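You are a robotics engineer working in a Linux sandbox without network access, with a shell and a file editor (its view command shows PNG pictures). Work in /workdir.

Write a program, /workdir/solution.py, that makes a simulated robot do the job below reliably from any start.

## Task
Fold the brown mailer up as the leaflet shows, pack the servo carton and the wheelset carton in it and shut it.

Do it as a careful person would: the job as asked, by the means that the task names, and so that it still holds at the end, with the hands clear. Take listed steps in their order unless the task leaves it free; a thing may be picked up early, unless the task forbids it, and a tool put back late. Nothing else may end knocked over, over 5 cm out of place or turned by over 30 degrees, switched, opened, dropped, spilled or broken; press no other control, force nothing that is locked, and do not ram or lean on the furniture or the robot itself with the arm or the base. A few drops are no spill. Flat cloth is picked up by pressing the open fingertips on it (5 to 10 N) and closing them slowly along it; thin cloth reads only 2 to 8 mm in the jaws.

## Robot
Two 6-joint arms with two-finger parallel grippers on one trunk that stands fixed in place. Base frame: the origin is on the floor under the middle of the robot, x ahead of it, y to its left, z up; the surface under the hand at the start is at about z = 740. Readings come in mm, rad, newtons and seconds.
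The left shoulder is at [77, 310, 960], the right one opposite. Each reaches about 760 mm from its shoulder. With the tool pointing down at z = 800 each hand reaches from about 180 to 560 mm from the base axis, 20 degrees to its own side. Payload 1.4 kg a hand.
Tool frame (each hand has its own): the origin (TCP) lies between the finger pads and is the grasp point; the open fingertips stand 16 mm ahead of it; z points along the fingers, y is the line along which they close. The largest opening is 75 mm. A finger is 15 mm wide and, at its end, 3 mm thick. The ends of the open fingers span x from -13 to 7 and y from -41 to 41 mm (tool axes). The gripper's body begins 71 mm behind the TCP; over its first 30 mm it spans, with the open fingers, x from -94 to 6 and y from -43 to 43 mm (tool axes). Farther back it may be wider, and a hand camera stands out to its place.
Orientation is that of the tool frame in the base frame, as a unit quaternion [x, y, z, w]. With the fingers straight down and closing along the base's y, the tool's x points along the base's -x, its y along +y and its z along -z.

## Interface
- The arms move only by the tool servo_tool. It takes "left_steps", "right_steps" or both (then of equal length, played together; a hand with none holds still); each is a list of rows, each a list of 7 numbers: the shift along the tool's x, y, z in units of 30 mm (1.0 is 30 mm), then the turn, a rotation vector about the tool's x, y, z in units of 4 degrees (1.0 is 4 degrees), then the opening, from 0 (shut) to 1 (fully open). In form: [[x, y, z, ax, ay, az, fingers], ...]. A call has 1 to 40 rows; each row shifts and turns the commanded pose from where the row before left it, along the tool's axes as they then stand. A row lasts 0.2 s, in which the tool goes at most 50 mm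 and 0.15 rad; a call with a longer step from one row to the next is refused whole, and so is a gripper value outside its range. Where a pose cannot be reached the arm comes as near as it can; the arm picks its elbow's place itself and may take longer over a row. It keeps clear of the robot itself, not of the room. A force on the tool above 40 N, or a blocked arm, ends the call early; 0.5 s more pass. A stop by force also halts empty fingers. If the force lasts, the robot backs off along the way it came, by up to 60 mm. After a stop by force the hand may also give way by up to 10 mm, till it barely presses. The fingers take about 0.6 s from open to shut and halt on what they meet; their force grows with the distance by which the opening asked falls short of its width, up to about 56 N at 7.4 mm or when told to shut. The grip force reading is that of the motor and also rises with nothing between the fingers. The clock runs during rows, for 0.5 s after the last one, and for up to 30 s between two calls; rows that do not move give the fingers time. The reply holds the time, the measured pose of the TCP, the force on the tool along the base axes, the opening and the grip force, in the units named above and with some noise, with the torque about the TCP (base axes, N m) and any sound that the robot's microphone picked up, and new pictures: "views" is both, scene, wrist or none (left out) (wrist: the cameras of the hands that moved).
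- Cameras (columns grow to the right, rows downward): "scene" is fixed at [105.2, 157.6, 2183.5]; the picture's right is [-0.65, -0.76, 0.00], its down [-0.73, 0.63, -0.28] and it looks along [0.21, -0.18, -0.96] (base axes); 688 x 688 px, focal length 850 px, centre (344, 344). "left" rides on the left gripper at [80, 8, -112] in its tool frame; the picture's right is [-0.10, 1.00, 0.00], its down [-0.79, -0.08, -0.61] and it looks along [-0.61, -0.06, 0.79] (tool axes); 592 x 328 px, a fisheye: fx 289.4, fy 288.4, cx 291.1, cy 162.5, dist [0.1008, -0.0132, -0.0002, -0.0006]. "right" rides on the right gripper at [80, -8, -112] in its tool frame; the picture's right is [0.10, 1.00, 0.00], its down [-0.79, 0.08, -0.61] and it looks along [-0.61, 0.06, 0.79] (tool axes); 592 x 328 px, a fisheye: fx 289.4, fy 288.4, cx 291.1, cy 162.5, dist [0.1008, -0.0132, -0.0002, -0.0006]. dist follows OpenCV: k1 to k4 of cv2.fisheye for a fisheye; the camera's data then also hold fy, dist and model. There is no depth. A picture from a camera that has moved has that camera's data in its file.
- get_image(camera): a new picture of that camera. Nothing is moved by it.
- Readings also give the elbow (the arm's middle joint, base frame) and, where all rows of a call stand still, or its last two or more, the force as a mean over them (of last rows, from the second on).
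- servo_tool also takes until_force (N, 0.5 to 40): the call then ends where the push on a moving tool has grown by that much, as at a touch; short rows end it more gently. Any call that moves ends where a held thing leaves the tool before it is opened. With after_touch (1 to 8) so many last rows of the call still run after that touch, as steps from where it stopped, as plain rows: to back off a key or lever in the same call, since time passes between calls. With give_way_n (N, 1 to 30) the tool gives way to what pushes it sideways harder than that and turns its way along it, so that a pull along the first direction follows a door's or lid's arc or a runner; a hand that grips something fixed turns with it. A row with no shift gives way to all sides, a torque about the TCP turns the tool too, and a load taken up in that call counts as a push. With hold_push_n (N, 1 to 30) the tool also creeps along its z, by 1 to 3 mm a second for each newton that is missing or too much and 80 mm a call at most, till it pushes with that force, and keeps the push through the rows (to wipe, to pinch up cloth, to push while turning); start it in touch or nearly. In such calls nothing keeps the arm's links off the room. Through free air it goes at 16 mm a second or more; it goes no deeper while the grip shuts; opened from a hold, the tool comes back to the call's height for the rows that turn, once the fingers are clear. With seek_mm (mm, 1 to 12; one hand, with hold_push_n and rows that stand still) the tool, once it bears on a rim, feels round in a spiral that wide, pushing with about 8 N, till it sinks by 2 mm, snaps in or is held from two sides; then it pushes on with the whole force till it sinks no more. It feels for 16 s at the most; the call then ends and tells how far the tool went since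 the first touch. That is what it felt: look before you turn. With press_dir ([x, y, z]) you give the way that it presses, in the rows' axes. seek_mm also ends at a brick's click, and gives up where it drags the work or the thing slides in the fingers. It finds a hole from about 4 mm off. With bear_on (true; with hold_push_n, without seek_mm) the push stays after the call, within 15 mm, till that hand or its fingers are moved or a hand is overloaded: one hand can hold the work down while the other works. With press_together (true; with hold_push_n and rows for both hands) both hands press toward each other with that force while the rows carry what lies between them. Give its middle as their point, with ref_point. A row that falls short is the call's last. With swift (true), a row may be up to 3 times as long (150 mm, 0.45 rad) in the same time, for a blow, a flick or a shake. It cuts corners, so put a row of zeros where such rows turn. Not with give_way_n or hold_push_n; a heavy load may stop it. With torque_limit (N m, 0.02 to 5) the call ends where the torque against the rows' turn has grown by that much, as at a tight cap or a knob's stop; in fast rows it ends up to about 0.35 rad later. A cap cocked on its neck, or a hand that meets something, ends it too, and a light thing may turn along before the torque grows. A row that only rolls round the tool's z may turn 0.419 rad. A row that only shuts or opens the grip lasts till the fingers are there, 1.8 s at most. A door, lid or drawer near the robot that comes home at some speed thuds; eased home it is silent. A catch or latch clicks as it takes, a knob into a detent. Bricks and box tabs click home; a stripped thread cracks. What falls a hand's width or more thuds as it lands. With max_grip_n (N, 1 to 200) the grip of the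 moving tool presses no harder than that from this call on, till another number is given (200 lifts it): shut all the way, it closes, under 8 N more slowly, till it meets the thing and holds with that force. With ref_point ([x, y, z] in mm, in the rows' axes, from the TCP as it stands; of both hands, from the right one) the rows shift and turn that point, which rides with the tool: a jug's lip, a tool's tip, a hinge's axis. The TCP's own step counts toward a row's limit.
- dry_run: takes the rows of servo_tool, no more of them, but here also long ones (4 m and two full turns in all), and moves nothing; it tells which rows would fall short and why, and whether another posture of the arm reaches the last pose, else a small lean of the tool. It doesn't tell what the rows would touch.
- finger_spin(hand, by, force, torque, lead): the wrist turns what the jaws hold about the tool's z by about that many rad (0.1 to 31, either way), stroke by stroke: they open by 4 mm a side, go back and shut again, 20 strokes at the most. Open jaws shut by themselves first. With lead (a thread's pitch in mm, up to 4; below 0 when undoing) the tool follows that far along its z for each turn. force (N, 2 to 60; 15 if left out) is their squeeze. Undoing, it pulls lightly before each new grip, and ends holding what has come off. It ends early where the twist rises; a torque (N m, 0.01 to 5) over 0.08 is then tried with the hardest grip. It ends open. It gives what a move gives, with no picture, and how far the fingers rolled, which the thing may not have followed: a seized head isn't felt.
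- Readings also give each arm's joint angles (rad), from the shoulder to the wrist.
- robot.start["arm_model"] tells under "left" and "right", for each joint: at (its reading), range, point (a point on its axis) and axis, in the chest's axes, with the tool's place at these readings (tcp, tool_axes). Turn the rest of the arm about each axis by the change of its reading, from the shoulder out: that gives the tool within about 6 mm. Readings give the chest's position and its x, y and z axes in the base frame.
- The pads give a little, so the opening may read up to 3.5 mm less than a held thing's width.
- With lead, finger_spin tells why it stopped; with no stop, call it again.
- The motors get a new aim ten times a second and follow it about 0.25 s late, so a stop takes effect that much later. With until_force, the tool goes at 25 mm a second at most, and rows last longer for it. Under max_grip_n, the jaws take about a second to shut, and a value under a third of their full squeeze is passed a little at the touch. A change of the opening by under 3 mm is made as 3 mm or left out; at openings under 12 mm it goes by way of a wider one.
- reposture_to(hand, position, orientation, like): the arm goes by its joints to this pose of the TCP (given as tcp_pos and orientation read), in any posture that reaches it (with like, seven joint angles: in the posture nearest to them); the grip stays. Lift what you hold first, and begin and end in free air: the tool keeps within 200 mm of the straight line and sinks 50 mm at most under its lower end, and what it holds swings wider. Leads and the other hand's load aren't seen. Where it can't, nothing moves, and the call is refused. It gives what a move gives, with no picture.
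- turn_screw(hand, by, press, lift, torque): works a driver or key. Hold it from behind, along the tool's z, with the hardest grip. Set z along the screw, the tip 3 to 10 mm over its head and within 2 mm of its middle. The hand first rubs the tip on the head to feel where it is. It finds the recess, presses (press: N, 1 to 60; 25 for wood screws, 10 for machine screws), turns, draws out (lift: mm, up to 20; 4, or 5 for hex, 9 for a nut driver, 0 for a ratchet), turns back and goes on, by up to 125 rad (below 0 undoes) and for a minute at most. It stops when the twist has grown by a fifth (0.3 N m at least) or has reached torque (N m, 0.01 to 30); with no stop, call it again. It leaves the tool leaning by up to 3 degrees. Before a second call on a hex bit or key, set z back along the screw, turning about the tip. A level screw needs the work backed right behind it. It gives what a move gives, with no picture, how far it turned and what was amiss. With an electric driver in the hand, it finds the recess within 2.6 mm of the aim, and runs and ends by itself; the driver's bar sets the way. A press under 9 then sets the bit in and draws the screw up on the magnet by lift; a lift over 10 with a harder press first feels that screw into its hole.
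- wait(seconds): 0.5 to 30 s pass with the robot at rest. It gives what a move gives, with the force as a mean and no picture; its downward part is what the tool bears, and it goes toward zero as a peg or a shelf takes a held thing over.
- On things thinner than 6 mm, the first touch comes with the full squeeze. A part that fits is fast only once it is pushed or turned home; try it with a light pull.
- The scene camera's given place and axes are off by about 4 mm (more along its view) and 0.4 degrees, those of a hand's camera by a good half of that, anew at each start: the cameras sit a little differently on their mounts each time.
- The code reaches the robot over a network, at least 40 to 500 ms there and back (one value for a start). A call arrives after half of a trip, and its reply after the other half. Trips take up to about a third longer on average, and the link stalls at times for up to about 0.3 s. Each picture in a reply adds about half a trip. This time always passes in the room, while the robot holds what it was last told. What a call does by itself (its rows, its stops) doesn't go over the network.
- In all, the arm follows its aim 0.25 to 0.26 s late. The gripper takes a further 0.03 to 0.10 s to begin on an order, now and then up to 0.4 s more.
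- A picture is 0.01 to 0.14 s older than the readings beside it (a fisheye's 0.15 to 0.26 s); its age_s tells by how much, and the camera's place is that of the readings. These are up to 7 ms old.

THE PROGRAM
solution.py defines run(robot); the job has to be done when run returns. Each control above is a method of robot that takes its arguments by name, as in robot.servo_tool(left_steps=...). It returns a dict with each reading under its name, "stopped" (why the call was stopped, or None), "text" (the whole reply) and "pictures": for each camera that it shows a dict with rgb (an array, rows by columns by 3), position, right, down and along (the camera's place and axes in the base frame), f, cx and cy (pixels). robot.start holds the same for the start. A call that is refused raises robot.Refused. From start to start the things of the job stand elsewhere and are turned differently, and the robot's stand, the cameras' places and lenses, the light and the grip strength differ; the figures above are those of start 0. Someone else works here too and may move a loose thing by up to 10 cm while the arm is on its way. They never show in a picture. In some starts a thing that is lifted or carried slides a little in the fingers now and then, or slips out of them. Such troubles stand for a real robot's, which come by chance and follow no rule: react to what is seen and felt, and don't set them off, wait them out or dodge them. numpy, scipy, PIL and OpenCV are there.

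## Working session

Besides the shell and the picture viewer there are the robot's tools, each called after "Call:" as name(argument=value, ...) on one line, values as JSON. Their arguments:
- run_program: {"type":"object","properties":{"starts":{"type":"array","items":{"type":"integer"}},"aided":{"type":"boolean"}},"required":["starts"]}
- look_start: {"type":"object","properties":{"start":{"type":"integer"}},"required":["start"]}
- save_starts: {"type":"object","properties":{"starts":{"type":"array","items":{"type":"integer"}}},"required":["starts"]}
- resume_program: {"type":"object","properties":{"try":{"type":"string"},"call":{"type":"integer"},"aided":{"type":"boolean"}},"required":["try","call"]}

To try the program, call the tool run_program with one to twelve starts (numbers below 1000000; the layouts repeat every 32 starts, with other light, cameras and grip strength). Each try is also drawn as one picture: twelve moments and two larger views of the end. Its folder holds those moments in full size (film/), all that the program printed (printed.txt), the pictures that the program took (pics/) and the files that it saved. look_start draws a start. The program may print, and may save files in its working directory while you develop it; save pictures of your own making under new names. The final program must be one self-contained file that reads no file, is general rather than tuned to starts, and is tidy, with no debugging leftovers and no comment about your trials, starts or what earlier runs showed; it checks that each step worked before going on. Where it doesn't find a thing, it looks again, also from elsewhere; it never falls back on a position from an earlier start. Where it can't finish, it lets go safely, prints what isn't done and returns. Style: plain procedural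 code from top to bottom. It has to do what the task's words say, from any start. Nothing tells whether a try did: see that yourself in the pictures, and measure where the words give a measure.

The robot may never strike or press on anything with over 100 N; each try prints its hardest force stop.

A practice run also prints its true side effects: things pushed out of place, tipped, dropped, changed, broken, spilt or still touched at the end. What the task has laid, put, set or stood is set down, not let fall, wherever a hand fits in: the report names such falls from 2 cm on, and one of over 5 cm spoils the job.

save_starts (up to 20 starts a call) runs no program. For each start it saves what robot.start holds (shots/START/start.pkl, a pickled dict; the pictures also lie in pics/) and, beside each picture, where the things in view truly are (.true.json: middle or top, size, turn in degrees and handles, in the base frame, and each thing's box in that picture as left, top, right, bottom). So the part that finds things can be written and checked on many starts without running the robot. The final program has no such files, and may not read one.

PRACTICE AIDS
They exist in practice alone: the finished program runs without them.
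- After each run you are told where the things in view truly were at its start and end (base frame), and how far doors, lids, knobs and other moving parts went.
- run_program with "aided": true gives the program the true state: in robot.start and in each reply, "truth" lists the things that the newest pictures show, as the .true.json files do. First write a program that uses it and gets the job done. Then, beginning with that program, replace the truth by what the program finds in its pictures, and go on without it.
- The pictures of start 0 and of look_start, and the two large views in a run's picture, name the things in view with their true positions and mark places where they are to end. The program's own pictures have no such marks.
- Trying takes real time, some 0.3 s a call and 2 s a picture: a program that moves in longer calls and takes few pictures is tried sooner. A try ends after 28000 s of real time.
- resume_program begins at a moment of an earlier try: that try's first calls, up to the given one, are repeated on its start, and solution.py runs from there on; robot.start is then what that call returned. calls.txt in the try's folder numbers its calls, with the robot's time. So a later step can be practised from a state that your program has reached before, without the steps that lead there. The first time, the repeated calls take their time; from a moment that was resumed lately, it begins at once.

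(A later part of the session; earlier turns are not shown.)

```bash
cd /workdir; ls -la; wc -l *.py; cat core.py
```

```text
total 376
drwxr-xr-x  8 agent agent   4096 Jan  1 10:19 .
drwxr-xr-x 22 root  root    4096 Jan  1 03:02 ..
drwxr-xr-x  2 agent agent   4096 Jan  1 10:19 __pycache__
-rw-r--r--  1 agent agent    353 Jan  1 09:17 an.py
-rw-r--r--  1 agent agent 190026 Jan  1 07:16 cal0.pkl
-rw-r--r--  1 agent agent   1098 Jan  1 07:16 cal0.py
-rw-r--r--  1 agent agent   2548 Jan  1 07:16 cal1.py
-rw-r--r--  1 agent agent   4204 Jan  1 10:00 col.py
-rw-r--r--  1 agent agent  20219 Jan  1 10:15 core.py
-rw-r--r--  1 agent agent  17934 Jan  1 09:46 core_v1.py
-rw-r--r--  1 agent agent   3458 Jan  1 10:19 dev.py
-rw-r--r--  1 agent agent   2499 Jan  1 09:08 exp.py
-rw-r--r--  1 agent agent   1039 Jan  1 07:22 fing.py
-rw-r--r--  1 agent agent   1227 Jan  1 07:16 fr.py
-rw-r--r--  1 agent agent   1500 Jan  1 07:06 geo0.py
-rw-r--r--  1 agent agent    820 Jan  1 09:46 ik1.py
-rw-r--r--  1 agent agent   1936 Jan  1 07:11 k2.py
-rw-r--r--  1 agent agent   1453 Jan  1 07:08 kin.py
-rw-r--r--  1 agent agent    875 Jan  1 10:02 mock.py
-rwxr-xr-x  1 agent agent    253 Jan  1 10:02 nt.sh
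-rw-r--r--  1 agent agent    326 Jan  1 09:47 off.py
drwxr-xr-x  2 agent agent   4096 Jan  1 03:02 pics
drwxr-xr-x 29 agent agent   4096 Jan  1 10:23 runs
-rw-r--r--  1 agent agent   1394 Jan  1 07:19 sheet.py
drwxr-xr-x 34 agent agent   4096 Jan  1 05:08 shots
-rw-r--r--  1 agent agent   3568 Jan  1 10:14 sight.py
-rw-r--r--  1 agent agent   1570 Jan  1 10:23 solution.py
drwxr-xr-x  3 agent agent   4096 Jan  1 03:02 start0
-rw-r--r--  1 agent agent  10040 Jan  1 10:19 steps.py
-rw-r--r--  1 agent agent   1131 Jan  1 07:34 stiff.py
-rw-r--r--  1 agent agent   1284 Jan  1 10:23 t.py
-rw-r--r--  1 agent agent    633 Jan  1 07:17 tab.py
-rw-r--r--  1 agent agent    724 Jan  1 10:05 tab2.py
-rw-r--r--  1 agent agent    788 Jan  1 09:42 top.py
drwxr-xr-x  2 agent agent   4096 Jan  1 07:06 v
-rw-r--r--  1 agent agent   5240 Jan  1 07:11 vis0.py
    8 an.py
   19 cal0.py
   39 cal1.py
   77 col.py
  444 core.py
  406 core_v1.py
   65 dev.py
   50 exp.py
   18 fing.py
   24 fr.py
   28 geo0.py
    9 ik1.py
   45 k2.py
   26 kin.py
   17 mock.py
    7 off.py
   22 sheet.py
   72 sight.py
   26 solution.py
  209 steps.py
   22 stiff.py
   13 t.py
   13 tab.py
   12 tab2.py
   12 top.py
   92 vis0.py
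 1775 total
import cv2
import numpy as np
from scipy.ndimage import map_coordinates
from scipy.spatial.transform import Rotation

# ---------------------------------------------------------------- geometry

TABLE = 740.0
SIDE = {'left': 1, 'right': -1}
OTHER = {'left': 'right', 'right': 'left'}
DOWN = np.diag([-1.0, 1.0, -1.0])
EYE = np.eye(3)


def vec(*values):
    return np.array(values, float)


def turn(v):
    """Rotation matrix of a rotation vector."""
    return cv2.Rodrigues(np.asarray(v, float))[0]


def unturn(R):
    """Rotation vector of a rotation matrix."""
    return Rotation.from_matrix(R).as_rotvec()


def rx(degrees):
    return turn([np.radians(degrees), 0, 0])


def ry(degrees):
    return turn([0, np.radians(degrees), 0])


def rz(degrees):
    return turn([0, 0, np.radians(degrees)])


def wrap(degrees, period=360):
    return (degrees + period / 2) % period - period / 2


# ---------------------------------------------------------------- arm model

JOINTS = [0, 1, 3, 4, 5, 6]
FRICTION = vec(5.5, 22, 14.5, 11, 11.5, 10) / 1000   # rad that a joint trails its aim
STIFFNESS = vec(80, 80, 80, 10, 10, 10)             # N m / rad
BACKLASH = vec(2.5, 1, 0, 1, 1, 1.5) / 1000
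TIP = vec(0, 0, 16)
# joint zeros (6), shift and tilt of the arm's foot (5), shift and turn of its camera (6)
SPREAD = np.r_[.008, .02, .02, .04, .04, .05, 2, 2, 2, .003, .003, 2, 2, 2, .003, .003, .003]

ARM = {}
STATE = {}


def set_up(robot):
    """Takes over the arms' models and their present posture."""
    STATE.clear()
    STATE.update(robot=robot, reply=robot.start, views=[], scene_fix=np.zeros(6))
    for hand in SIDE:
        model = robot.start['arm_model'][hand]
        chest = vec(0, 0, round(robot.start['chest position'][2]))
        axes = np.array(model['axis'])[JOINTS]
        q = np.array(model['at'])[JOINTS]
        ARM[hand] = arm = dict(
            at=q, limits=np.array(model['range'])[JOINTS], points=np.array(model['point'])[JOINTS] + chest,
            axes=axes / np.linalg.norm(axes, axis=1)[:, None], tcp=model['tcp'] + chest,
            tool=Rotation.from_matrix(np.transpose(model['tool_axes'])).as_matrix(),
            errors=np.zeros(len(SPREAD)), goal=q, aim=q, sense=np.zeros(6), trim=np.zeros(6), grip=1.0,
            push=np.zeros(3))
        p, R = nominal_pose(hand, q)
        place, axes = camera_of(robot.start['pictures'][hand])
        arm['camera'] = R.T @ (place - p), R.T @ axes


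def nominal_pose(hand, q, jacobian=False):
    """Pose of the TCP as the robot reckons it from its joints."""
    arm = ARM[hand]
    R, p, axes, points = EYE, np.zeros(3), [], []
    for axis, point, angle in zip(arm['axes'], arm['points'], q - arm['at']):
        axes.append(R @ axis)
        points.append(R @ point + p)
        R = R @ turn(axis * angle)
        p = points[-1] - R @ point
    tcp = R @ arm['tcp'] + p
    if jacobian:
        return tcp, R @ arm['tool'], np.array(axes), np.array(points)
    return tcp, R @ arm['tool']


def true_pose(hand, q, errors=None):
    """Place of the fingertips' middle and the tool's axes, with the arm's measured errors."""
    e = ARM[hand]['errors'] if errors is None else errors
    p, R = nominal_pose(hand, q + e[:6])
    foot, tilt = ARM[hand]['points'][0], turn([e[9], e[10], 0])
    return foot + e[6:9] + tilt @ (p + R @ TIP - foot), tilt @ R


def true_camera(hand, q, errors=None):
    e = ARM[hand]['errors'] if errors is None else errors
    p, R = true_pose(hand, q, e)
    place, axes = ARM[hand]['camera']
    return p + R @ (place - TIP + e[11:14]), R @ turn(e[14:17]) @ axes


def solve_joints(hand, p, R, q=None, rounds=60):
    """Joints that bring the fingertips to a pose, and how far they miss it; the place counts most."""
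    arm = ARM[hand]
    if q is None:
        foot = arm['points'][0]
        q = vec(arm['axes'][0, 2] * np.arctan2(p[1] - foot[1], p[0] - foot[0]), .6, 1.5, .6, np.pi / 2, 0)
    low, high = arm['limits'][:, 0] + .04, arm['limits'][:, 1] - .04
    weight = vec(1, 1, 1, 60, 60, 60)
    for _ in range(rounds):
        now, axes_now = true_pose(hand, q)
        miss = np.r_[p - now, unturn(R @ axes_now.T)] * weight
        if np.linalg.norm(miss) < .03:
            break
        _, _, axes, points = nominal_pose(hand, q + arm['errors'][:6], True)
        J = np.vstack([np.cross(axes, now - points).T, axes.T]) * weight[:, None]
        step = np.linalg.solve(J.T @ J + 9 * np.eye(6), J.T @ miss)
        J = J * ~((q <= low) & (step < 0) | (q >= high) & (step > 0))
        step = np.linalg.solve(J.T @ J + 9 * np.eye(6), J.T @ miss)
        if np.abs(step).max() < 1e-4:
            break
        q = np.clip(q + step * min(1, .4 / np.abs(step).max()), low, high)
    return q, np.linalg.norm(miss)


def joints(hand, reply=None):
    """The joints' readings, less the gears' play."""
    reply = reply or STATE['reply']
    return np.array(reply[hand + '_joint angles'])[JOINTS] - BACKLASH * ARM[hand]['sense']


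def tip(hand):
    return true_pose(hand, joints(hand))[0]


def goal(hand):
    return true_pose(hand, ARM[hand]['goal'])


# ---------------------------------------------------------------- motion

def trace(hand, waypoints, speed=120):
    """Goals, one a row, along straight lines through (place, axes[, opening[, push]]) waypoints."""
    arm, path = ARM[hand], []
    q, grip0, push0 = arm['goal'], arm['grip'], arm['push']
    p0, R0 = goal(hand)
    for p1, R1, *more in waypoints:
        grip1 = more[0] if more else grip0
        push1 = np.array(more[1], float) if more[1:] else np.zeros(3)
        w = unturn(R1 @ R0.T)
        way = max(np.linalg.norm(p1 - p0), 5 * np.linalg.norm(push1 - push0), 15 * abs(grip1 - grip0))
        n = int(np.ceil(max(way * 5 / speed, np.linalg.norm(w) / min(.11, speed / 700), 1)))
        for k in np.arange(1, n + 1) / n:
            q, miss = solve_joints(hand, p0 + (p1 - p0) * k, turn(w * k) @ R0, q)
            STATE['miss'] = max(STATE.get('miss', 0), miss)
            path.append((q, grip0 + (grip1 - grip0) * k, push0 + (push1 - push0) * k))
        p0, R0, grip0, push0 = p1, R1, grip1, push1
    return path


def swing(hand, p, R, grip=None):
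    """Goals, one a row, straight through joint space to a pose."""
    q0, (q1, miss) = ARM[hand]['goal'], solve_joints(hand, p, R)
    STATE['miss'] = max(STATE.get('miss', 0), miss)
    n = int(np.abs((q1 - q0) / vec(.07, .07, .08, .11, .11, .13)).max()) + 1
    return [(q0 + (q1 - q0) * k / n, ARM[hand]['grip'] if grip is None else grip, np.zeros(3)) for k in range(1, n + 1)]


def stay(hand):
    return [(ARM[hand]['goal'], ARM[hand]['grip'], ARM[hand]['push'])]


def rows_for(hand, path):
    """Turns goals into rows, leading each joint by what its friction and the push make it trail."""
    arm, rows = ARM[hand], []
    for q, grip, push in path:
        arm['sense'] = np.clip(arm['sense'] + (q - arm['goal']) / .002, -1, 1)
        arm['trim'] = arm['trim'] * np.exp(-np.abs(q - arm['goal']) / .1)
        p, R, axes, points = nominal_pose(hand, q, True)
        bend = np.cross(axes, p + R @ TIP - points) @ push / 1000 / STIFFNESS
        aim = q + arm['sense'] * (FRICTION * .9 + BACKLASH) + arm['trim'] + bend
        aim = np.clip(aim, arm['limits'][:, 0] + .005, arm['limits'][:, 1] - .005)
        for n in range(1, 30):
            poses = [nominal_pose(hand, arm['aim'] + (aim - arm['aim']) * k / n) for k in range(n + 1)]
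            steps = [np.r_[a[1].T @ (b[0] - a[0]) / 30, np.degrees(unturn(a[1].T @ b[1])) / 4, np.clip(grip, 0, 1)]
                     for a, b in zip(poses, poses[1:])]
            if all(np.linalg.norm(s[:3]) < 1.62 and np.linalg.norm(s[3:6]) < 2.1 for s in steps):
                break
        rows.append([s.tolist() for s in steps])
        arm.update(goal=q, aim=aim, grip=grip, push=push)
    return rows


def play(paths, rest=1, views='none', **options):
    """Runs the hands' paths together."""
    count = max(len(path) for path in paths.values())
    groups = {hand: rows_for(hand, path + (count - len(path)) * path[-1:]) for hand, path in paths.items()}
    rows = {hand: [] for hand in paths}
    for k in range(count):
        longest = max(len(group[k]) for group in groups.values())
        for hand, group in groups.items():
            rows[hand] += group[k] + [[0.0] * 6 + group[k][0][6:]] * (longest - len(group[k]))
    for hand in rows:
        rows[hand] += [[0.0] * 6 + rows[hand][-1][6:]] * rest
    total = len(rows[hand])
    for k in range(0, total, 40):
        steps = {hand + '_steps': r[k:k + 40] for hand, r in rows.items()}
        reply = STATE['reply'] = STATE['robot'].servo_tool(views=views if k + 40 >= total else 'none', **steps, **options)
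        if reply['stopped']:
            for hand in SIDE:
                q = np.array(reply[hand + '_joint angles'])[JOINTS]
                ARM[hand].update(goal=q, aim=q, sense=np.zeros(6), trim=np.zeros(6), push=np.zeros(3))
            break
    return reply


def move(hand, *waypoints, speed=120, **options):
    return play({hand: trace(hand, waypoints, speed)}, **options)


def press(hand, newtons):
    """Bears straight down with a hand that has just touched."""
    ARM[hand].update(goal=joints(hand), sense=np.zeros(6), trim=np.zeros(6))
    return move(hand, (*goal(hand), ARM[hand]['grip'], (0, 0, -newtons)), rest=0)


def settle(*hands, within=1.0, tries=3):
    """Corrects what the joints still miss of their goals, in free air."""
    for _ in range(tries):
        off = [hand for hand in hands if np.linalg.norm(tip(hand) - goal(hand)[0]) > within]
        if not off:
            return
        for hand in off:
            arm = ARM[hand]
            miss = arm['goal'] - joints(hand)
            moving = np.abs(miss) > vec(1.1, 1.1, 1.5, 2.5, 2.5, 6) / 1000
            onward = np.sign(miss) * arm['sense'] > .5
            arm['trim'] = np.clip(arm['trim'] + miss * moving * np.where(onward, 1, .7), -.03, .03)
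            arm['sense'] = np.where(moving, np.sign(miss), arm['sense'])
        play({hand: stay(hand) for hand in off})


# ---------------------------------------------------------------- cameras

def camera_of(picture):
    axes = np.transpose([picture['right'], picture['down'], picture['along']])
    return np.array(picture['position'], float), Rotation.from_matrix(axes).as_matrix()


def project(picture, camera, points):
    X = (points - camera[0]) @ camera[1]
    if 'dist' not in picture:
        return vec(picture['cx'], picture['cy']) + picture['f'] * X[..., :2] / X[..., 2:]
    r = np.hypot(X[..., :1], X[..., 1:2]) + 1e-9
    t = np.minimum(np.arctan2(r, X[..., 2:]), 1.6)
    bent = t * np.polyval(np.r_[picture['dist'][::-1], 1], t * t)
    return vec(picture['cx'], picture['cy']) + vec(picture['f'], picture['fy']) * X[..., :2] * bent / r


def colours(picture):
    """Redness, blueness and brightness, as logarithms."""
    f = picture['rgb'].astype('f4') + 3
    layers = np.log(f[..., 0] / f[..., 1]), np.log(f[..., 2] / f[..., 1]), np.log(f.mean(-1))
    return [cv2.GaussianBlur(layer, (0, 0), .7) for layer in layers]


def arc(x, y, radius, start, end, count):
    return [(x + radius * np.cos(a), y + radius * np.sin(a)) for a in np.radians(np.linspace(start, end, count))]


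def mirrored(half):
    """Outline (along, across) from its right half, given as (across, along)."""
    return np.array([(u, -v) for v, u in half] + [(u, v) for v, u in half[::-1]], float)


# The mailer's frame: x from the middle of its base to the lid, y to the left.
OUTLINE = mirrored(arc(0, -119.2, 11, 90, 0, 5) + [
    (85, -119.2), (85, -117.5), (110, -116), (135.4, -101), (135.4, -60), (132, -56), (153.5, -55.6),
    (153.5, -51.6), (160, -51.6), (223.8, -48.7), (223.8, -38), (226, -36), (226, -21), (223.8, -19),
    (223.8, 19), (226, 21), (226, 36), (223.8, 38), (223.8, 48.7), (160, 51.6), (153.5, 51.6), (153.5, 55.6),
    (132, 56), (135.4, 60), (135.4, 101), (110, 116), (85, 117.5), (78, 121), (91, 124), (105.7, 133),
    (121, 148.5), (133.6, 166.5), (133.6, 198.3), (77.5, 218.3), (77.5, 224), (72.8, 224)] + arc(52.8, 263.4, 20, 0, 90, 5))


def both_sides(name, parent, hinge, outline):
    """A panel of the left side, from (along, across) corners, and its mirror image."""
    return {f'{hand} {name}': (parent.format(hand), vec(0, s * hinge, 1.5), vec(0, s, 0), np.array(outline[::s]) * [1, s])
            for hand, s in SIDE.items()}


def across(parent, hinge, outline):
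    """A panel whose crease runs from left to right, from the (across, along) corners of its right half."""
    return parent, vec(hinge, 0, 1.5), vec(np.sign(hinge), 0, 0), mirrored(outline)


# Each panel: what it hangs on, a point of that crease, the way it points when flat, and its outline.
PANELS = {
    'base': (None, None, None, mirrored([(88, -54), (88, 54)])),
    'front wall': across('base', -54, arc(0, -119.2, 11, 90, 0, 4) + [(85, -119.2), (85, -54)]),
    'back wall': across('base', 54, [(85, 54), (85, 119)]),
    'lid': across('back wall', 119, [(77, 119), (77, 223.5)]),
    'tuck flap': across('lid', 223.5, [(72.8, 223.5)] + arc(52.8, 263.4, 20, 0, 90, 4)),
    **both_sides('front ear', 'front wall', 85, [(-117.5, 85), (-57, 85), (-60, 135.4), (-101, 135.4), (-116, 110)]),
    **both_sides('back ear', 'back wall', 85, [(57, 85), (117.5, 85), (116, 110), (101, 135.4), (60, 135.4)]),
    **both_sides('outer wall', 'base', 88, [(-55.5, 88), (55.5, 88), (55.5, 153.3), (-55.5, 153.3)]),
    **both_sides('wall top', '{} outer wall', 153.3, [(-51.6, 153.3), (51.6, 153.3), (51.6, 160), (-51.6, 160)]),
    **both_sides('inner wall', '{} wall top', 160, [(-51.6, 160), (51.6, 160), (48.7, 224.4), (-48.7, 224.4)]),
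    **both_sides('lid wing', 'lid', 77, [(121, 77), (218.3, 77), (198.3, 133.6), (166.5, 133.6), (148.5, 121), (133, 105.7),
                                         (124, 91)])}


def fold_up(folds):
    """For each panel, the turn and shift that take it from the flat blank to these crease angles."""
    placed = {'base': (EYE, np.zeros(3))}
    for name, (parent, hinge, outward, _) in list(PANELS.items())[1:]:
        R0, t0 = placed[parent]
        R = turn(vec(outward[1], -outward[0], 0) * np.radians(folds.get(name, 0)))
        placed[name] = R0 @ R, R0 @ (hinge - R @ hinge) + t0
    return placed


def edge_samples(polygon, step=4.0, gap=2.5):
    """Points along a polygon's sides and the outward normals there."""
    points, normals = [], []
    for a, b in zip(polygon, np.roll(polygon, -1, 0)):
        length = np.linalg.norm(b - a)
        if length >= 7:
            t = (b - a) / length
            for s in np.linspace(gap, length - gap, max(int(length / step), 1)):
                points.append([*(a + t * s), 2.5])
                normals.append([t[1], -t[0], 0])
    return np.array(points), np.array(normals)


RIM, RIM_NORMAL = edge_samples(OUTLINE)


def find_edges(layers, uv, normal, reach):
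    """Along each normal, the offset in pixels at which card gives way to table, and whether it does."""
    s = np.arange(-reach - 4, reach + 4.01, .5)
    at = uv[:, None] + normal[:, None] * s[None, :, None]
    red, light = (map_coordinates(layers[k], [at[..., 1], at[..., 0]], order=1, cval=np.nan) for k in (0, 2))
    drop = cv2.filter2D(np.nan_to_num(red), -1, np.r_[np.ones(6), 0, -np.ones(6)][None])
    best = drop[:, 8:-8].argmax(1) + 8
    window = np.arange(len(uv))[:, None], best[:, None] + np.arange(-7, 8)
    red_near, light_near = red[window], light[window]
    inner, outer = red_near[:, :3].mean(1), red_near[:, -3:].mean(1)
    share = np.clip((red_near[:, 2:-2] - outer[:, None]) / (inner - outer + 1e-6)[:, None], -.2, 1.2)
    found = (np.isfinite(red).all(1) & (inner - outer > .15)
             & (np.abs(light_near[:, :3].mean(1) - light_near[:, -3:].mean(1)) < .6))
    return np.where(found, s[best] + (share.sum(1) - 5.5) / 2, 0), found


def shifted(camera, change):
    """A camera pose after a shift and a turn about the frame's origin."""
    R = turn(change[3:])
    return R @ camera[0] + change[:3], R @ camera[1]


def fit_camera(picture, camera, reaches, planar=False):
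    """The camera's pose in the flat blank's frame, its information matrix and the count of fitting points."""
    layers = colours(picture)
    stiff = np.diag([1e-3] * 3 + [50] * 3) + planar * np.diag([0, 0, 1e6, 1e12, 1e12, 0])
    for reach in reaches:
        uv = project(picture, camera, RIM)
        along = project(picture, camera, RIM + np.cross([0, 0, 1], RIM_NORMAL)) - uv
        normal = along[:, ::-1] * [1, -1] / (np.linalg.norm(along, axis=1)[:, None] + 1e-9)
        normal *= np.sign(((project(picture, camera, RIM + RIM_NORMAL) - uv) * normal).sum(1))[:, None]
        offset, found = find_edges(layers, uv, normal, reach)
        J = np.stack([((project(picture, shifted(camera, d), RIM) - uv) * normal).sum(1) / d.sum()
                      for d in np.diag([.1] * 3 + [1e-3] * 3)], 1)
        change = np.zeros(6)
        for scale in reach / vec(1, 2, 3, 4, 5, 5):
            weight = found / (1 + ((offset - J @ change) / scale) ** 2) ** 2
            information = J.T @ (J * weight[:, None])
            change = np.linalg.solve(information + stiff, J.T @ (weight * offset))
        camera = shifted(camera, change)
    return camera, information, int((found & (np.abs(offset - J @ change) < 1.5)).sum())


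def frame(pose):
    """Origin and axes of a thing that lies on the table at (x, y, degrees)."""
    return vec(pose[0], pose[1], TABLE), rz(pose[2])


def seen_from(pose, camera):
    origin, axes = frame(pose)
    return axes.T @ (camera[0] - origin), axes.T @ camera[1]


def scene_camera(picture, fix=None):
    fix = STATE['scene_fix'] if fix is None else fix
    place, axes = camera_of(picture)
    return place + fix[:3], turn(fix[3:]) @ axes


def add_view(name, picture, pose, placing):
    """Keeps a picture of the flat blank for the calibration, if the outline fits in it."""
    q = None if name == 'scene' else joints(name)
    camera = scene_camera(picture) if q is None else true_camera(name, q)
    reaches = (12, 8, 4, 3, 3) if q is None else (40, 30, 25, 15, 8, 4, 3, 3)
    camera, information, count = fit_camera(picture, seen_from(pose, camera), reaches)
    if count > 110:
        spread = np.linalg.inv(information + 1e-6 * np.eye(6)) + np.diag([.5] * 3 + [.002] * 3) ** 2
        STATE['views'].append(dict(name=name, q=q, picture=picture if q is None else None, camera=camera, placing=placing,
                                   root=np.linalg.cholesky(np.linalg.inv(spread)).T))
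    return count


def calibrate(poses):
    """Fits the arms' errors, the scene camera's and the blank's poses to all views; gives the poses."""
    n = len(SPREAD)
    spread = np.r_[SPREAD, SPREAD, 4, 4, 8, .007, .007, .007, np.tile([100, 100, 30], len(poses))]
    centre = np.r_[np.zeros(2 * n + 6), np.ravel(poses)]
    x = np.r_[ARM['left']['errors'], ARM['right']['errors'], STATE['scene_fix'], np.ravel(poses)]
    own = {'left': np.arange(n), 'right': n + np.arange(n), 'scene': 2 * n + np.arange(6)}

    def misfit(view, values):
        errors, pose = values[:-3], values[-3:]
        camera = scene_camera(view['picture'], errors) if view['q'] is None else true_camera(view['name'], view['q'], errors)
        place, axes = seen_from(pose, camera)
        R = axes @ view['camera'][1].T
        return view['root'] @ np.r_[place - R @ view['camera'][0], unturn(R)]

    for step in range(6):
        H, g = np.eye(len(x)), (centre - x) / spread
        for view in STATE['views']:
            used = np.r_[own[view['name']], 2 * n + 6 + 3 * view['placing'] + np.arange(3)]
            r = misfit(view, x[used])
            J = np.stack([(misfit(view, x[used] + d) - r) * 1e3 for d in np.diag(spread[used] / 1e3)], 1)
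            view['misfit'] = np.linalg.norm(r)
            weight = 1 / (1 + (view['misfit'] / 5) ** 2) if step > 1 else 1
            H[np.ix_(used, used)] += weight * J.T @ J
            g[used] -= weight * J.T @ r
        x = x + spread * np.linalg.solve(H, g)
    ARM['left']['errors'], ARM['right']['errors'], STATE['scene_fix'] = x[:n], x[n:2 * n], x[2 * n:2 * n + 6]
    return list(x[2 * n + 6:].reshape(-1, 3))
```

```bash
cd /workdir; cat steps.py; cat dev.py; cat solution.py
```

```text
from sight import *
from dev import say

CARD = 3.0


def at(hand, ahead, out, up):
    """A place in the mailer's frame; out runs to the hand's own side."""
    origin, axes = frame(STATE['pose'])
    return origin + axes @ vec(ahead, SIDE[hand] * out, up)


def attitude(hand, tilt, lean, twist):
    """Tool axes: leant to the camera's side, tilted outward, and twisted so that the camera swings outward."""
    s = SIDE[hand]
    return rz(STATE['pose'][2] - s * twist) @ rx(-s * tilt) @ ry(-lean) @ DOWN


def way(hand, place, angles, grip=0.0, finger=0, push=(0, 0, 0)):
    """A waypoint for the outer (1) or inner (-1) fingertip, or for their middle (0)."""
    R = attitude(hand, *angles)
    p = at(hand, *place) - R[:, 1] * SIDE[hand] * finger * 37.5 * grip
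    return p, R, grip, at(hand, *push) - at(hand, 0, 0, 0)


def where(hand, finger=0):
    """A fingertip's place as (ahead, out, up)."""
    origin, axes = frame(STATE['pose'])
    p, R = true_pose(hand, joints(hand))
    p = p + R[:, 1] * SIDE[hand] * finger * STATE['reply'][hand + '_width'] / 2
    return axes.T @ (p - origin) * vec(1, SIDE[hand], 1)


def park(*hands):
    play({hand: swing(hand, vec(280, 430 * SIDE[hand], 930), DOWN, 1) for hand in hands})


def unload(hand):
    """Takes the weight off a fingertip that has just touched down."""
    arm, q = ARM[hand], joints(hand)
    p, R = true_pose(hand, q)
    rise = solve_joints(hand, p + [0, 0, 1], R, q)[0] - q
    arm.update(goal=q, sense=.7 * np.clip(rise / .001, -1, 1), trim=np.zeros(6), push=np.zeros(3))
    play({hand: stay(hand)}, rest=0)


def note(tag, hand=None, finger=0):
    rb = STATE['robot']
    miss = STATE.pop('miss', 0)
    more = ()
    if hand:
        F = frame(STATE['pose'])[1].T @ STATE['reply'][hand + '_contact_force'] * vec(1, SIDE[hand], 1)
        more = hand[0], where(hand, finger), 'F', F, 'f', __import__('dev').force(hand)
    if STATE['reply'].get('pictures') and hasattr(rb, 'fresh'):
        more += (rb.pose(), rb.angles())
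    say(rb.n, round(STATE['reply']['t']), tag, *more, *(('MISS', miss) if miss > .5 else ()))


def look(tag=''):
    rb = STATE['robot']
    STATE['reply'] = {**STATE['reply'], 'pictures': rb.get_image(camera='scene')['pictures']}
    STATE['pose'] = rb.pose()
    note(tag)
    return STATE['reply']['pictures']['scene']


def survey():
    """Pictures of the flat blank from several postures of each arm give the arms' true geometry."""
    pose = STATE['pose']
    add_view('scene', STATE['reply']['pictures']['scene'], pose, 0)
    for hand, s in SIDE.items():
        for yaw, head, tilt, d in ((-40, 0, 0, 260), (-130, -40, 25, 230), (-20, -130, 35, 220), (60, -40, 30, 230), (-70, 30, 35, 240)):
            R = rz(head * s) @ ry(-tilt) @ rz((yaw - head) * s) @ DOWN
            p = vec(min(pose[0] + 20, 430), pose[1] + 20 * s, TABLE + d - 130) + R @ vec(-30, 0, 0)
            play({hand: swing(hand, p, R)}, rest=2, views='wrist')
            note(add_view(hand, STATE['reply']['pictures'][hand], pose, 0))
        park(hand)
    STATE['pose'] = calibrate([pose])[0]
    say('cal', STATE['pose'], [round(float(v['misfit']), 1) for v in STATE['views']])


def release(*hands):
    """Ends the hands' pushes where their fingertips have got to, and lifts them."""
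    for hand in hands:
        ARM[hand].update(goal=joints(hand), trim=np.zeros(6))
    play({hand: trace(hand, [goal(hand), (goal(hand)[0] + [0, 0, 40], goal(hand)[1])]) for hand in hands})


def drag(target):
    """Slides the flat blank toward a pose under a fingertip of each hand."""
    start, down = STATE['pose'], vec(0, 0, -5)
    angle = np.clip(wrap(target[2] - start[2]), -50, 50)
    axes = {hand: rz(-50 * s) @ ry(-30) @ DOWN for hand, s in SIDE.items()}
    spots = {hand: [vec(*(start + (target - start) * k)[:2], TABLE + 4) + rz(angle * (k - .5)) @ vec(-10, 85 * s, 0)
                    for k in np.linspace(0, 1, 6)] for hand, s in SIDE.items()}
    if min(tip(hand)[2] for hand in SIDE) > TABLE + 100:
        play({hand: swing(hand, spots[hand][0] + [0, 0, 60], axes[hand], 0) for hand in SIDE}, rest=0)
    play({hand: trace(hand, [(spots[hand][0] + [0, 0, 18], axes[hand])]) for hand in SIDE}, rest=0)
    play({hand: trace(hand, [(spots[hand][0], axes[hand])], 40) for hand in SIDE}, rest=0)
    play({hand: trace(hand, [(spots[hand][0], axes[hand], 0, down)]) for hand in SIDE}, rest=0)
    for hand in SIDE: note('down', hand)
    shift = {hand: tip(hand) - spots[hand][0] for hand in SIDE}
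    rows = int(max(np.linalg.norm(spots[hand][1] - spots[hand][0]) for hand in SIDE) / 14) + 1
    paths = {hand: [] for hand in SIDE}
    for hand in SIDE:
        for a, b in zip(spots[hand], spots[hand][1:]):
            pull = 3 * (b - a) / (np.linalg.norm(b - a) + .5)
            paths[hand] += [(solve_joints(hand, a + (b - a) * k / rows, axes[hand], ARM[hand]['goal'])[0], 0, down + pull)
                            for k in range(1, rows + 1)]
    play(paths)
    for _ in range(2):
        short = {hand: (spots[hand][-1] + shift[hand] - tip(hand)) * [1, 1, 0] for hand in SIDE}
        say('short', *short.values())
        if max(np.linalg.norm(v) for v in short.values()) < 4:
            break
        play({hand: trace(hand, [(goal(hand)[0] + np.clip(short[hand], -20, 20), axes[hand], 0, ARM[hand]['push'])], 60)
              for hand in SIDE})
    release(*SIDE)


def hold(hand, ahead, out, angles, grip, newtons):
    """Pins the card to the table with the fingertips; spread, they also keep it from turning."""
    move(hand, way(hand, (ahead, out, 22), angles, grip), rest=0)
    move(hand, way(hand, (ahead, out, 4), angles, grip), speed=40, rest=0)
    move(hand, way(hand, (ahead, out, 4), angles, grip, push=(0, 0, -newtons)), speed=80)
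    note('hold', hand)


def on_front_wall(hand, angle, out, grip=0.0, radius=44):
    """The hand astride the front wall, which stands at an angle."""
    c, s = np.cos(np.radians(angle)), np.sin(np.radians(angle))
    return way(hand, (-54 - radius * c, out, 1.5 + radius * s), (angle - 90, 30, 90), grip)


def raise_front_wall(hand):
    """Lifts the front wall by the friction of one pad on its edge, stands it up and takes it by its faces."""
    other, out, length, grip = OTHER[hand], 25, 65.2, .4
    angles, pin = (-14, 22, 90), (10, 30, 90)
    play({other: swing(other, *way(other, (42, 20, 70), pin)[:3]),
          hand: swing(hand, *way(hand, (-128, out, 70), angles, grip, -1)[:3])}, rest=0)
    hold(other, 42, 20, pin, 0, 11)
    look('held')
    move(hand, way(hand, (-125, out, 16), angles, grip, -1))
    move(hand, way(hand, (-125, out, -3), angles, grip, -1), speed=30)
    note('land', hand, -1)
    low = where(hand, -1)[2]
    move(hand, way(hand, (-117, out, low), angles, grip, -1, (2, 0, -2)), way(hand, (-117, out, low), angles, grip, -1, (4.5, 0, -2)), speed=40)
    note('edge', hand, -1)
    points = []
    for degrees in (0, 2, *range(4, 70, 4)):
        a = np.radians(degrees)
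        radial, across = vec(-np.cos(a), 0, np.sin(a)), vec(np.sin(a), 0, np.cos(a))
        points.append(way(hand, vec(-54, out, low) + (length - 2) * radial, (min(-14, -degrees / 2.8), 22 + degrees / 9, 90), grip, -1,
                          across * 1.8 * a - 4.5 * radial))
    move(hand, *points[:7], speed=25, views='wrist')
    note('peeling', hand, -1)
    move(hand, *points[7:], speed=25, views='wrist')
    note('peeled', hand, -1)
    move(hand, on_front_wall(hand, 68, out, grip), speed=30, views='wrist')
    note('astride', hand, -1)
    move(hand, on_front_wall(hand, 68, out), speed=30, rest=5, views='wrist', max_grip_n=30)
    note('pinched %.1f' % STATE['reply'][hand + '_width'], hand)
    release(other)
    move(other, way(other, (60, 130, 70), (10, 30, 60)))
    move(hand, on_front_wall(hand, 80, out), on_front_wall(hand, 92, out), speed=40)
    STATE['pinch'] = out


def pinch_way(hand, roll=0, grip=0):
    """The hand on the top of the front wall, with the mailer rolled about its edge on that hand's side."""
    out, up = (rx(-roll) @ vec(0, STATE['pinch'] - 88, 45.5))[1:] + [88, 0]
    return way(hand, (-53, out, up), (2, 30 + roll, 90), grip)


def carry(hand, target):
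    STATE['pose'] = np.array(target, float)
    move(hand, pinch_way(hand), speed=70)
    settle(hand)


def behind_back_wall(hand, angle, radius, angles, push=0):
    c, s = np.cos(np.radians(angle)), np.sin(np.radians(angle))
    return way(hand, (54 + radius * c + 8 * s, 70, 1.5 + radius * s - 8 * c), angles, 0, 0, push * vec(-s, 0, c))


def raise_back_wall(hand):
    other = OTHER[hand]
    play({hand: swing(hand, *way(hand, (178, 165, 50), (58, 0, -8))[:3]), other: trace(other, [pinch_way(other, 8)], 40)}, views='both')
    note('rolled', hand)
    move(hand, way(hand, (178, 155, 9), (58, 0, -8)), way(hand, (178, 112, 9), (58, 0, -8)), speed=60, views='both')
    note('under', hand)
    move(other, pinch_way(other), speed=40)
    move(hand, way(hand, (140, 95, 15), (66, 0, 0)), way(hand, (105, 74, 23), (72, 0, 8)), speed=50, views='both')
    note('lifted', hand)
    move(hand, behind_back_wall(hand, 55, 55, (76, 0, 14), 1), behind_back_wall(hand, 85, 52, (65, 0, 10), 2), speed=40, views='both')
    note('upright', hand)
    move(hand, behind_back_wall(hand, 55, 55, (74, 0, 14)), speed=40, views='both')
    note('back', hand)
    move(other, pinch_way(other, grip=.6), way(other, (-60, 45, 95), (0, 30, 90), .6), way(other, (0, 178, 90), (0, 35, 90), 1))
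    look('free')
    hold(other, 0, 178, (0, 35, 90), 1, 14)
    look('held')
    move(hand, behind_back_wall(hand, 70, 54, (72, 0, 14), 1), behind_back_wall(hand, 90, 52, (62, 0, 10), 2),
         behind_back_wall(hand, 115, 52, (52, -3, 3), 3), behind_back_wall(hand, 142, 52, (42, 0, 0), 5), speed=40, views='both')
    note('over', hand)
    STATE['robot'].wait(seconds=8)
    move(hand, behind_back_wall(hand, 115, 52, (52, -3, 3)), behind_back_wall(hand, 90, 52, (62, 0, 10)),
         way(hand, (90, 80, 48), (65, 0, 10)), speed=60, views='both')
    note('done', hand)
import pickle, os, json, time, copy, cv2, numpy as np
np.set_printoptions(precision=1,suppress=True,linewidth=220)
_f=None
def say(*a):
    global _f
    if _f is None: _f=open('notes.txt','w')
    print(*[round(float(x),1) if isinstance(x,(float,np.floating)) else x for x in a],file=_f,flush=True)
def pack(r):
    r=dict(r)
    if r.get('pictures'): r['pictures']={k:{**p,'rgb':cv2.imencode('.png',p['rgb'])[1]} for k,p in r['pictures'].items()}
    return r
def unpack(r):
    r=dict(r)
    if r.get('pictures'): r['pictures']={k:{**p,'rgb':cv2.imdecode(p['rgb'],1)} for k,p in r['pictures'].items()}
    return r
def load(run):
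    L=[]
    with open(f'/workdir/runs/{run}/log.pkl','rb') as f:
        while True:
            try: L.append(pickle.load(f))
            except EOFError: return L
class Rec:
    """Logs every reply; on a resumed try, serves the first replies from the earlier try's log."""
    def __init__(s,robot,run=None,call=0):
        s.r=robot; s.Refused=getattr(robot,'Refused',Exception); s.n=0; s.truth={}
        s.cache=load(run)[:call+1] if run and (robot is None or robot.start['t']>0) else []
        s.f=open('log.pkl','wb')
        s.start=unpack(s.cache[0][2]) if s.cache else robot.start
        s.note('start',{},s.start)
    def note(s,name,kw,r):
        pickle.dump((name,kw,pack(r)),s.f); s.f.flush()
        s.last=r
        if r.get('pictures'): s.fresh=set()
        for x in r.get('truth') or []:
            s.truth[x['name'].replace('brown mailer ','')]=x
            if r.get('pictures'): s.fresh.add(x['name'].replace('brown mailer ',''))
    def __getattr__(s,name):
        def call(**kw):
            s.n+=1
            if s.n<len(s.cache):
                if s.cache[s.n][0]!=name: say('!! cache mismatch',s.n,name)
                elif any(np.shape(kw[k])!=np.shape(s.cache[s.n][1].get(k)) or np.abs(np.array(kw[k])-s.cache[s.n][1][k]).max()>.02 for k in kw if 'steps' in k): say('!! cache differs',s.n)
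                r=unpack(s.cache[s.n][2])
            else: r=getattr(s.r,name)(**kw)
            s.note(name,kw,r)
            if r.get('stopped'): say('!! stopped',s.n,r['stopped'][:75])
            known=[l for l in r.get('text','').split('\n') if l and not l.startswith(('t:','left_','right_','chest','left joints','right joints','truth','stops so far','taken')) and 'stopped in row' not in l]
            if known and known!=['taken']: say('   >>',s.n,known)
            return r
        return call
    def angles(s):
        ab=lambda n:''.join(w[0] for w in n.split()).upper() if ' ' in n else n
        return ' '.join(f"{ab(n)}={x['now']:.1f}" for n,x in sorted(s.truth.items()) if 'now' in x and n in s.fresh and abs(x['now'])>.25)
    def pose(s):
        m=s.truth['brown mailer']; return np.array([*m['centre'][:2],(m['yaw']+270)%360-180])
    def folds(s):
        return {n:x['now'] for n,x in s.truth.items() if 'now' in x}
def force(hand):
    """Tip force (mailer frame) from the joints' deflection, less friction; the wrist counts most."""
    import core
    arm=core.ARM[hand]; q=np.array(core.STATE['reply'][hand+'_joint angles'])[core.JOINTS]
    p,R,axes,points=core.nominal_pose(hand,q,True); J=np.cross(axes,p+R@core.TIP-points)/1000
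    tau=(arm['aim']-q-arm['sense']*core.FRICTION)*core.STIFFNESS; w=1/(core.FRICTION*core.STIFFNESS)
    F=np.linalg.lstsq(J*w[:,None],tau*w,rcond=None)[0]
    return core.frame(core.STATE['pose'])[1].T@F*np.array([1,core.SIDE[hand],1])
import sys; sys.path.insert(0,'/workdir')
from steps import *
from dev import Rec
def run(robot):
    robot=Rec(robot,'019_start15',35) if hasattr(robot,'dry_run') else robot
    set_up(robot); park('left','right'); look('start'); survey()
    STATE['edge']=find_table_edge(look()); say('edge',STATE['edge'])
    target=vec(402,-30,0)
    for k in range(2):
        drag(target); look('dragged')
    play({h:trace(h,[(goal(h)[0]+[0,60*SIDE[h],50],goal(h)[1])]) for h in SIDE})
    hand,other='left','right'
    play({other: swing(other, *way(other, (15, 60, 70), (0,38,90),.8)[:3]), hand: swing(hand, *way(hand, (-135, 60, 70), (-20,25,90))[:3])}, rest=0)
    hold(other,15,60,(0,38,90),.8,16); look('held')
    out=50;grip=.6;A=(-20,22,90)
    move(hand,way(hand,(-130,out,30),A,grip,-1),way(hand,(-130,out,-14),A,grip,-1),speed=60); note('down',hand,-1)
    move(hand,way(hand,(-113,out,-12),A,grip,-1,(5,0,0)),speed=40); note('edge',hand,-1)
    for group in ((2,4),(8,),(12,),(16,20),(24,28,32),(36,40,44),(48,52,56),(60,64,68),(74,80,86,92)):
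        points = []
        for degrees in group:
            a = np.radians(degrees)
            radial, across = vec(-np.cos(a), 0, np.sin(a)), vec(np.sin(a), 0, np.cos(a))
            points.append(way(hand, vec(-54, out, -10) + 60 * radial, A, grip, -1, across * min(degrees/3,4) - 5 * radial))
        move(hand, *points, speed=25, views='wrist')
        note(f'peel {degrees}', hand, -1)
    move(hand,way(hand,(-100,out,35),A,grip,-1),way(hand,(-130,out,25),A,grip,-1),views='wrist',speed=40); note('back',hand,-1)
```

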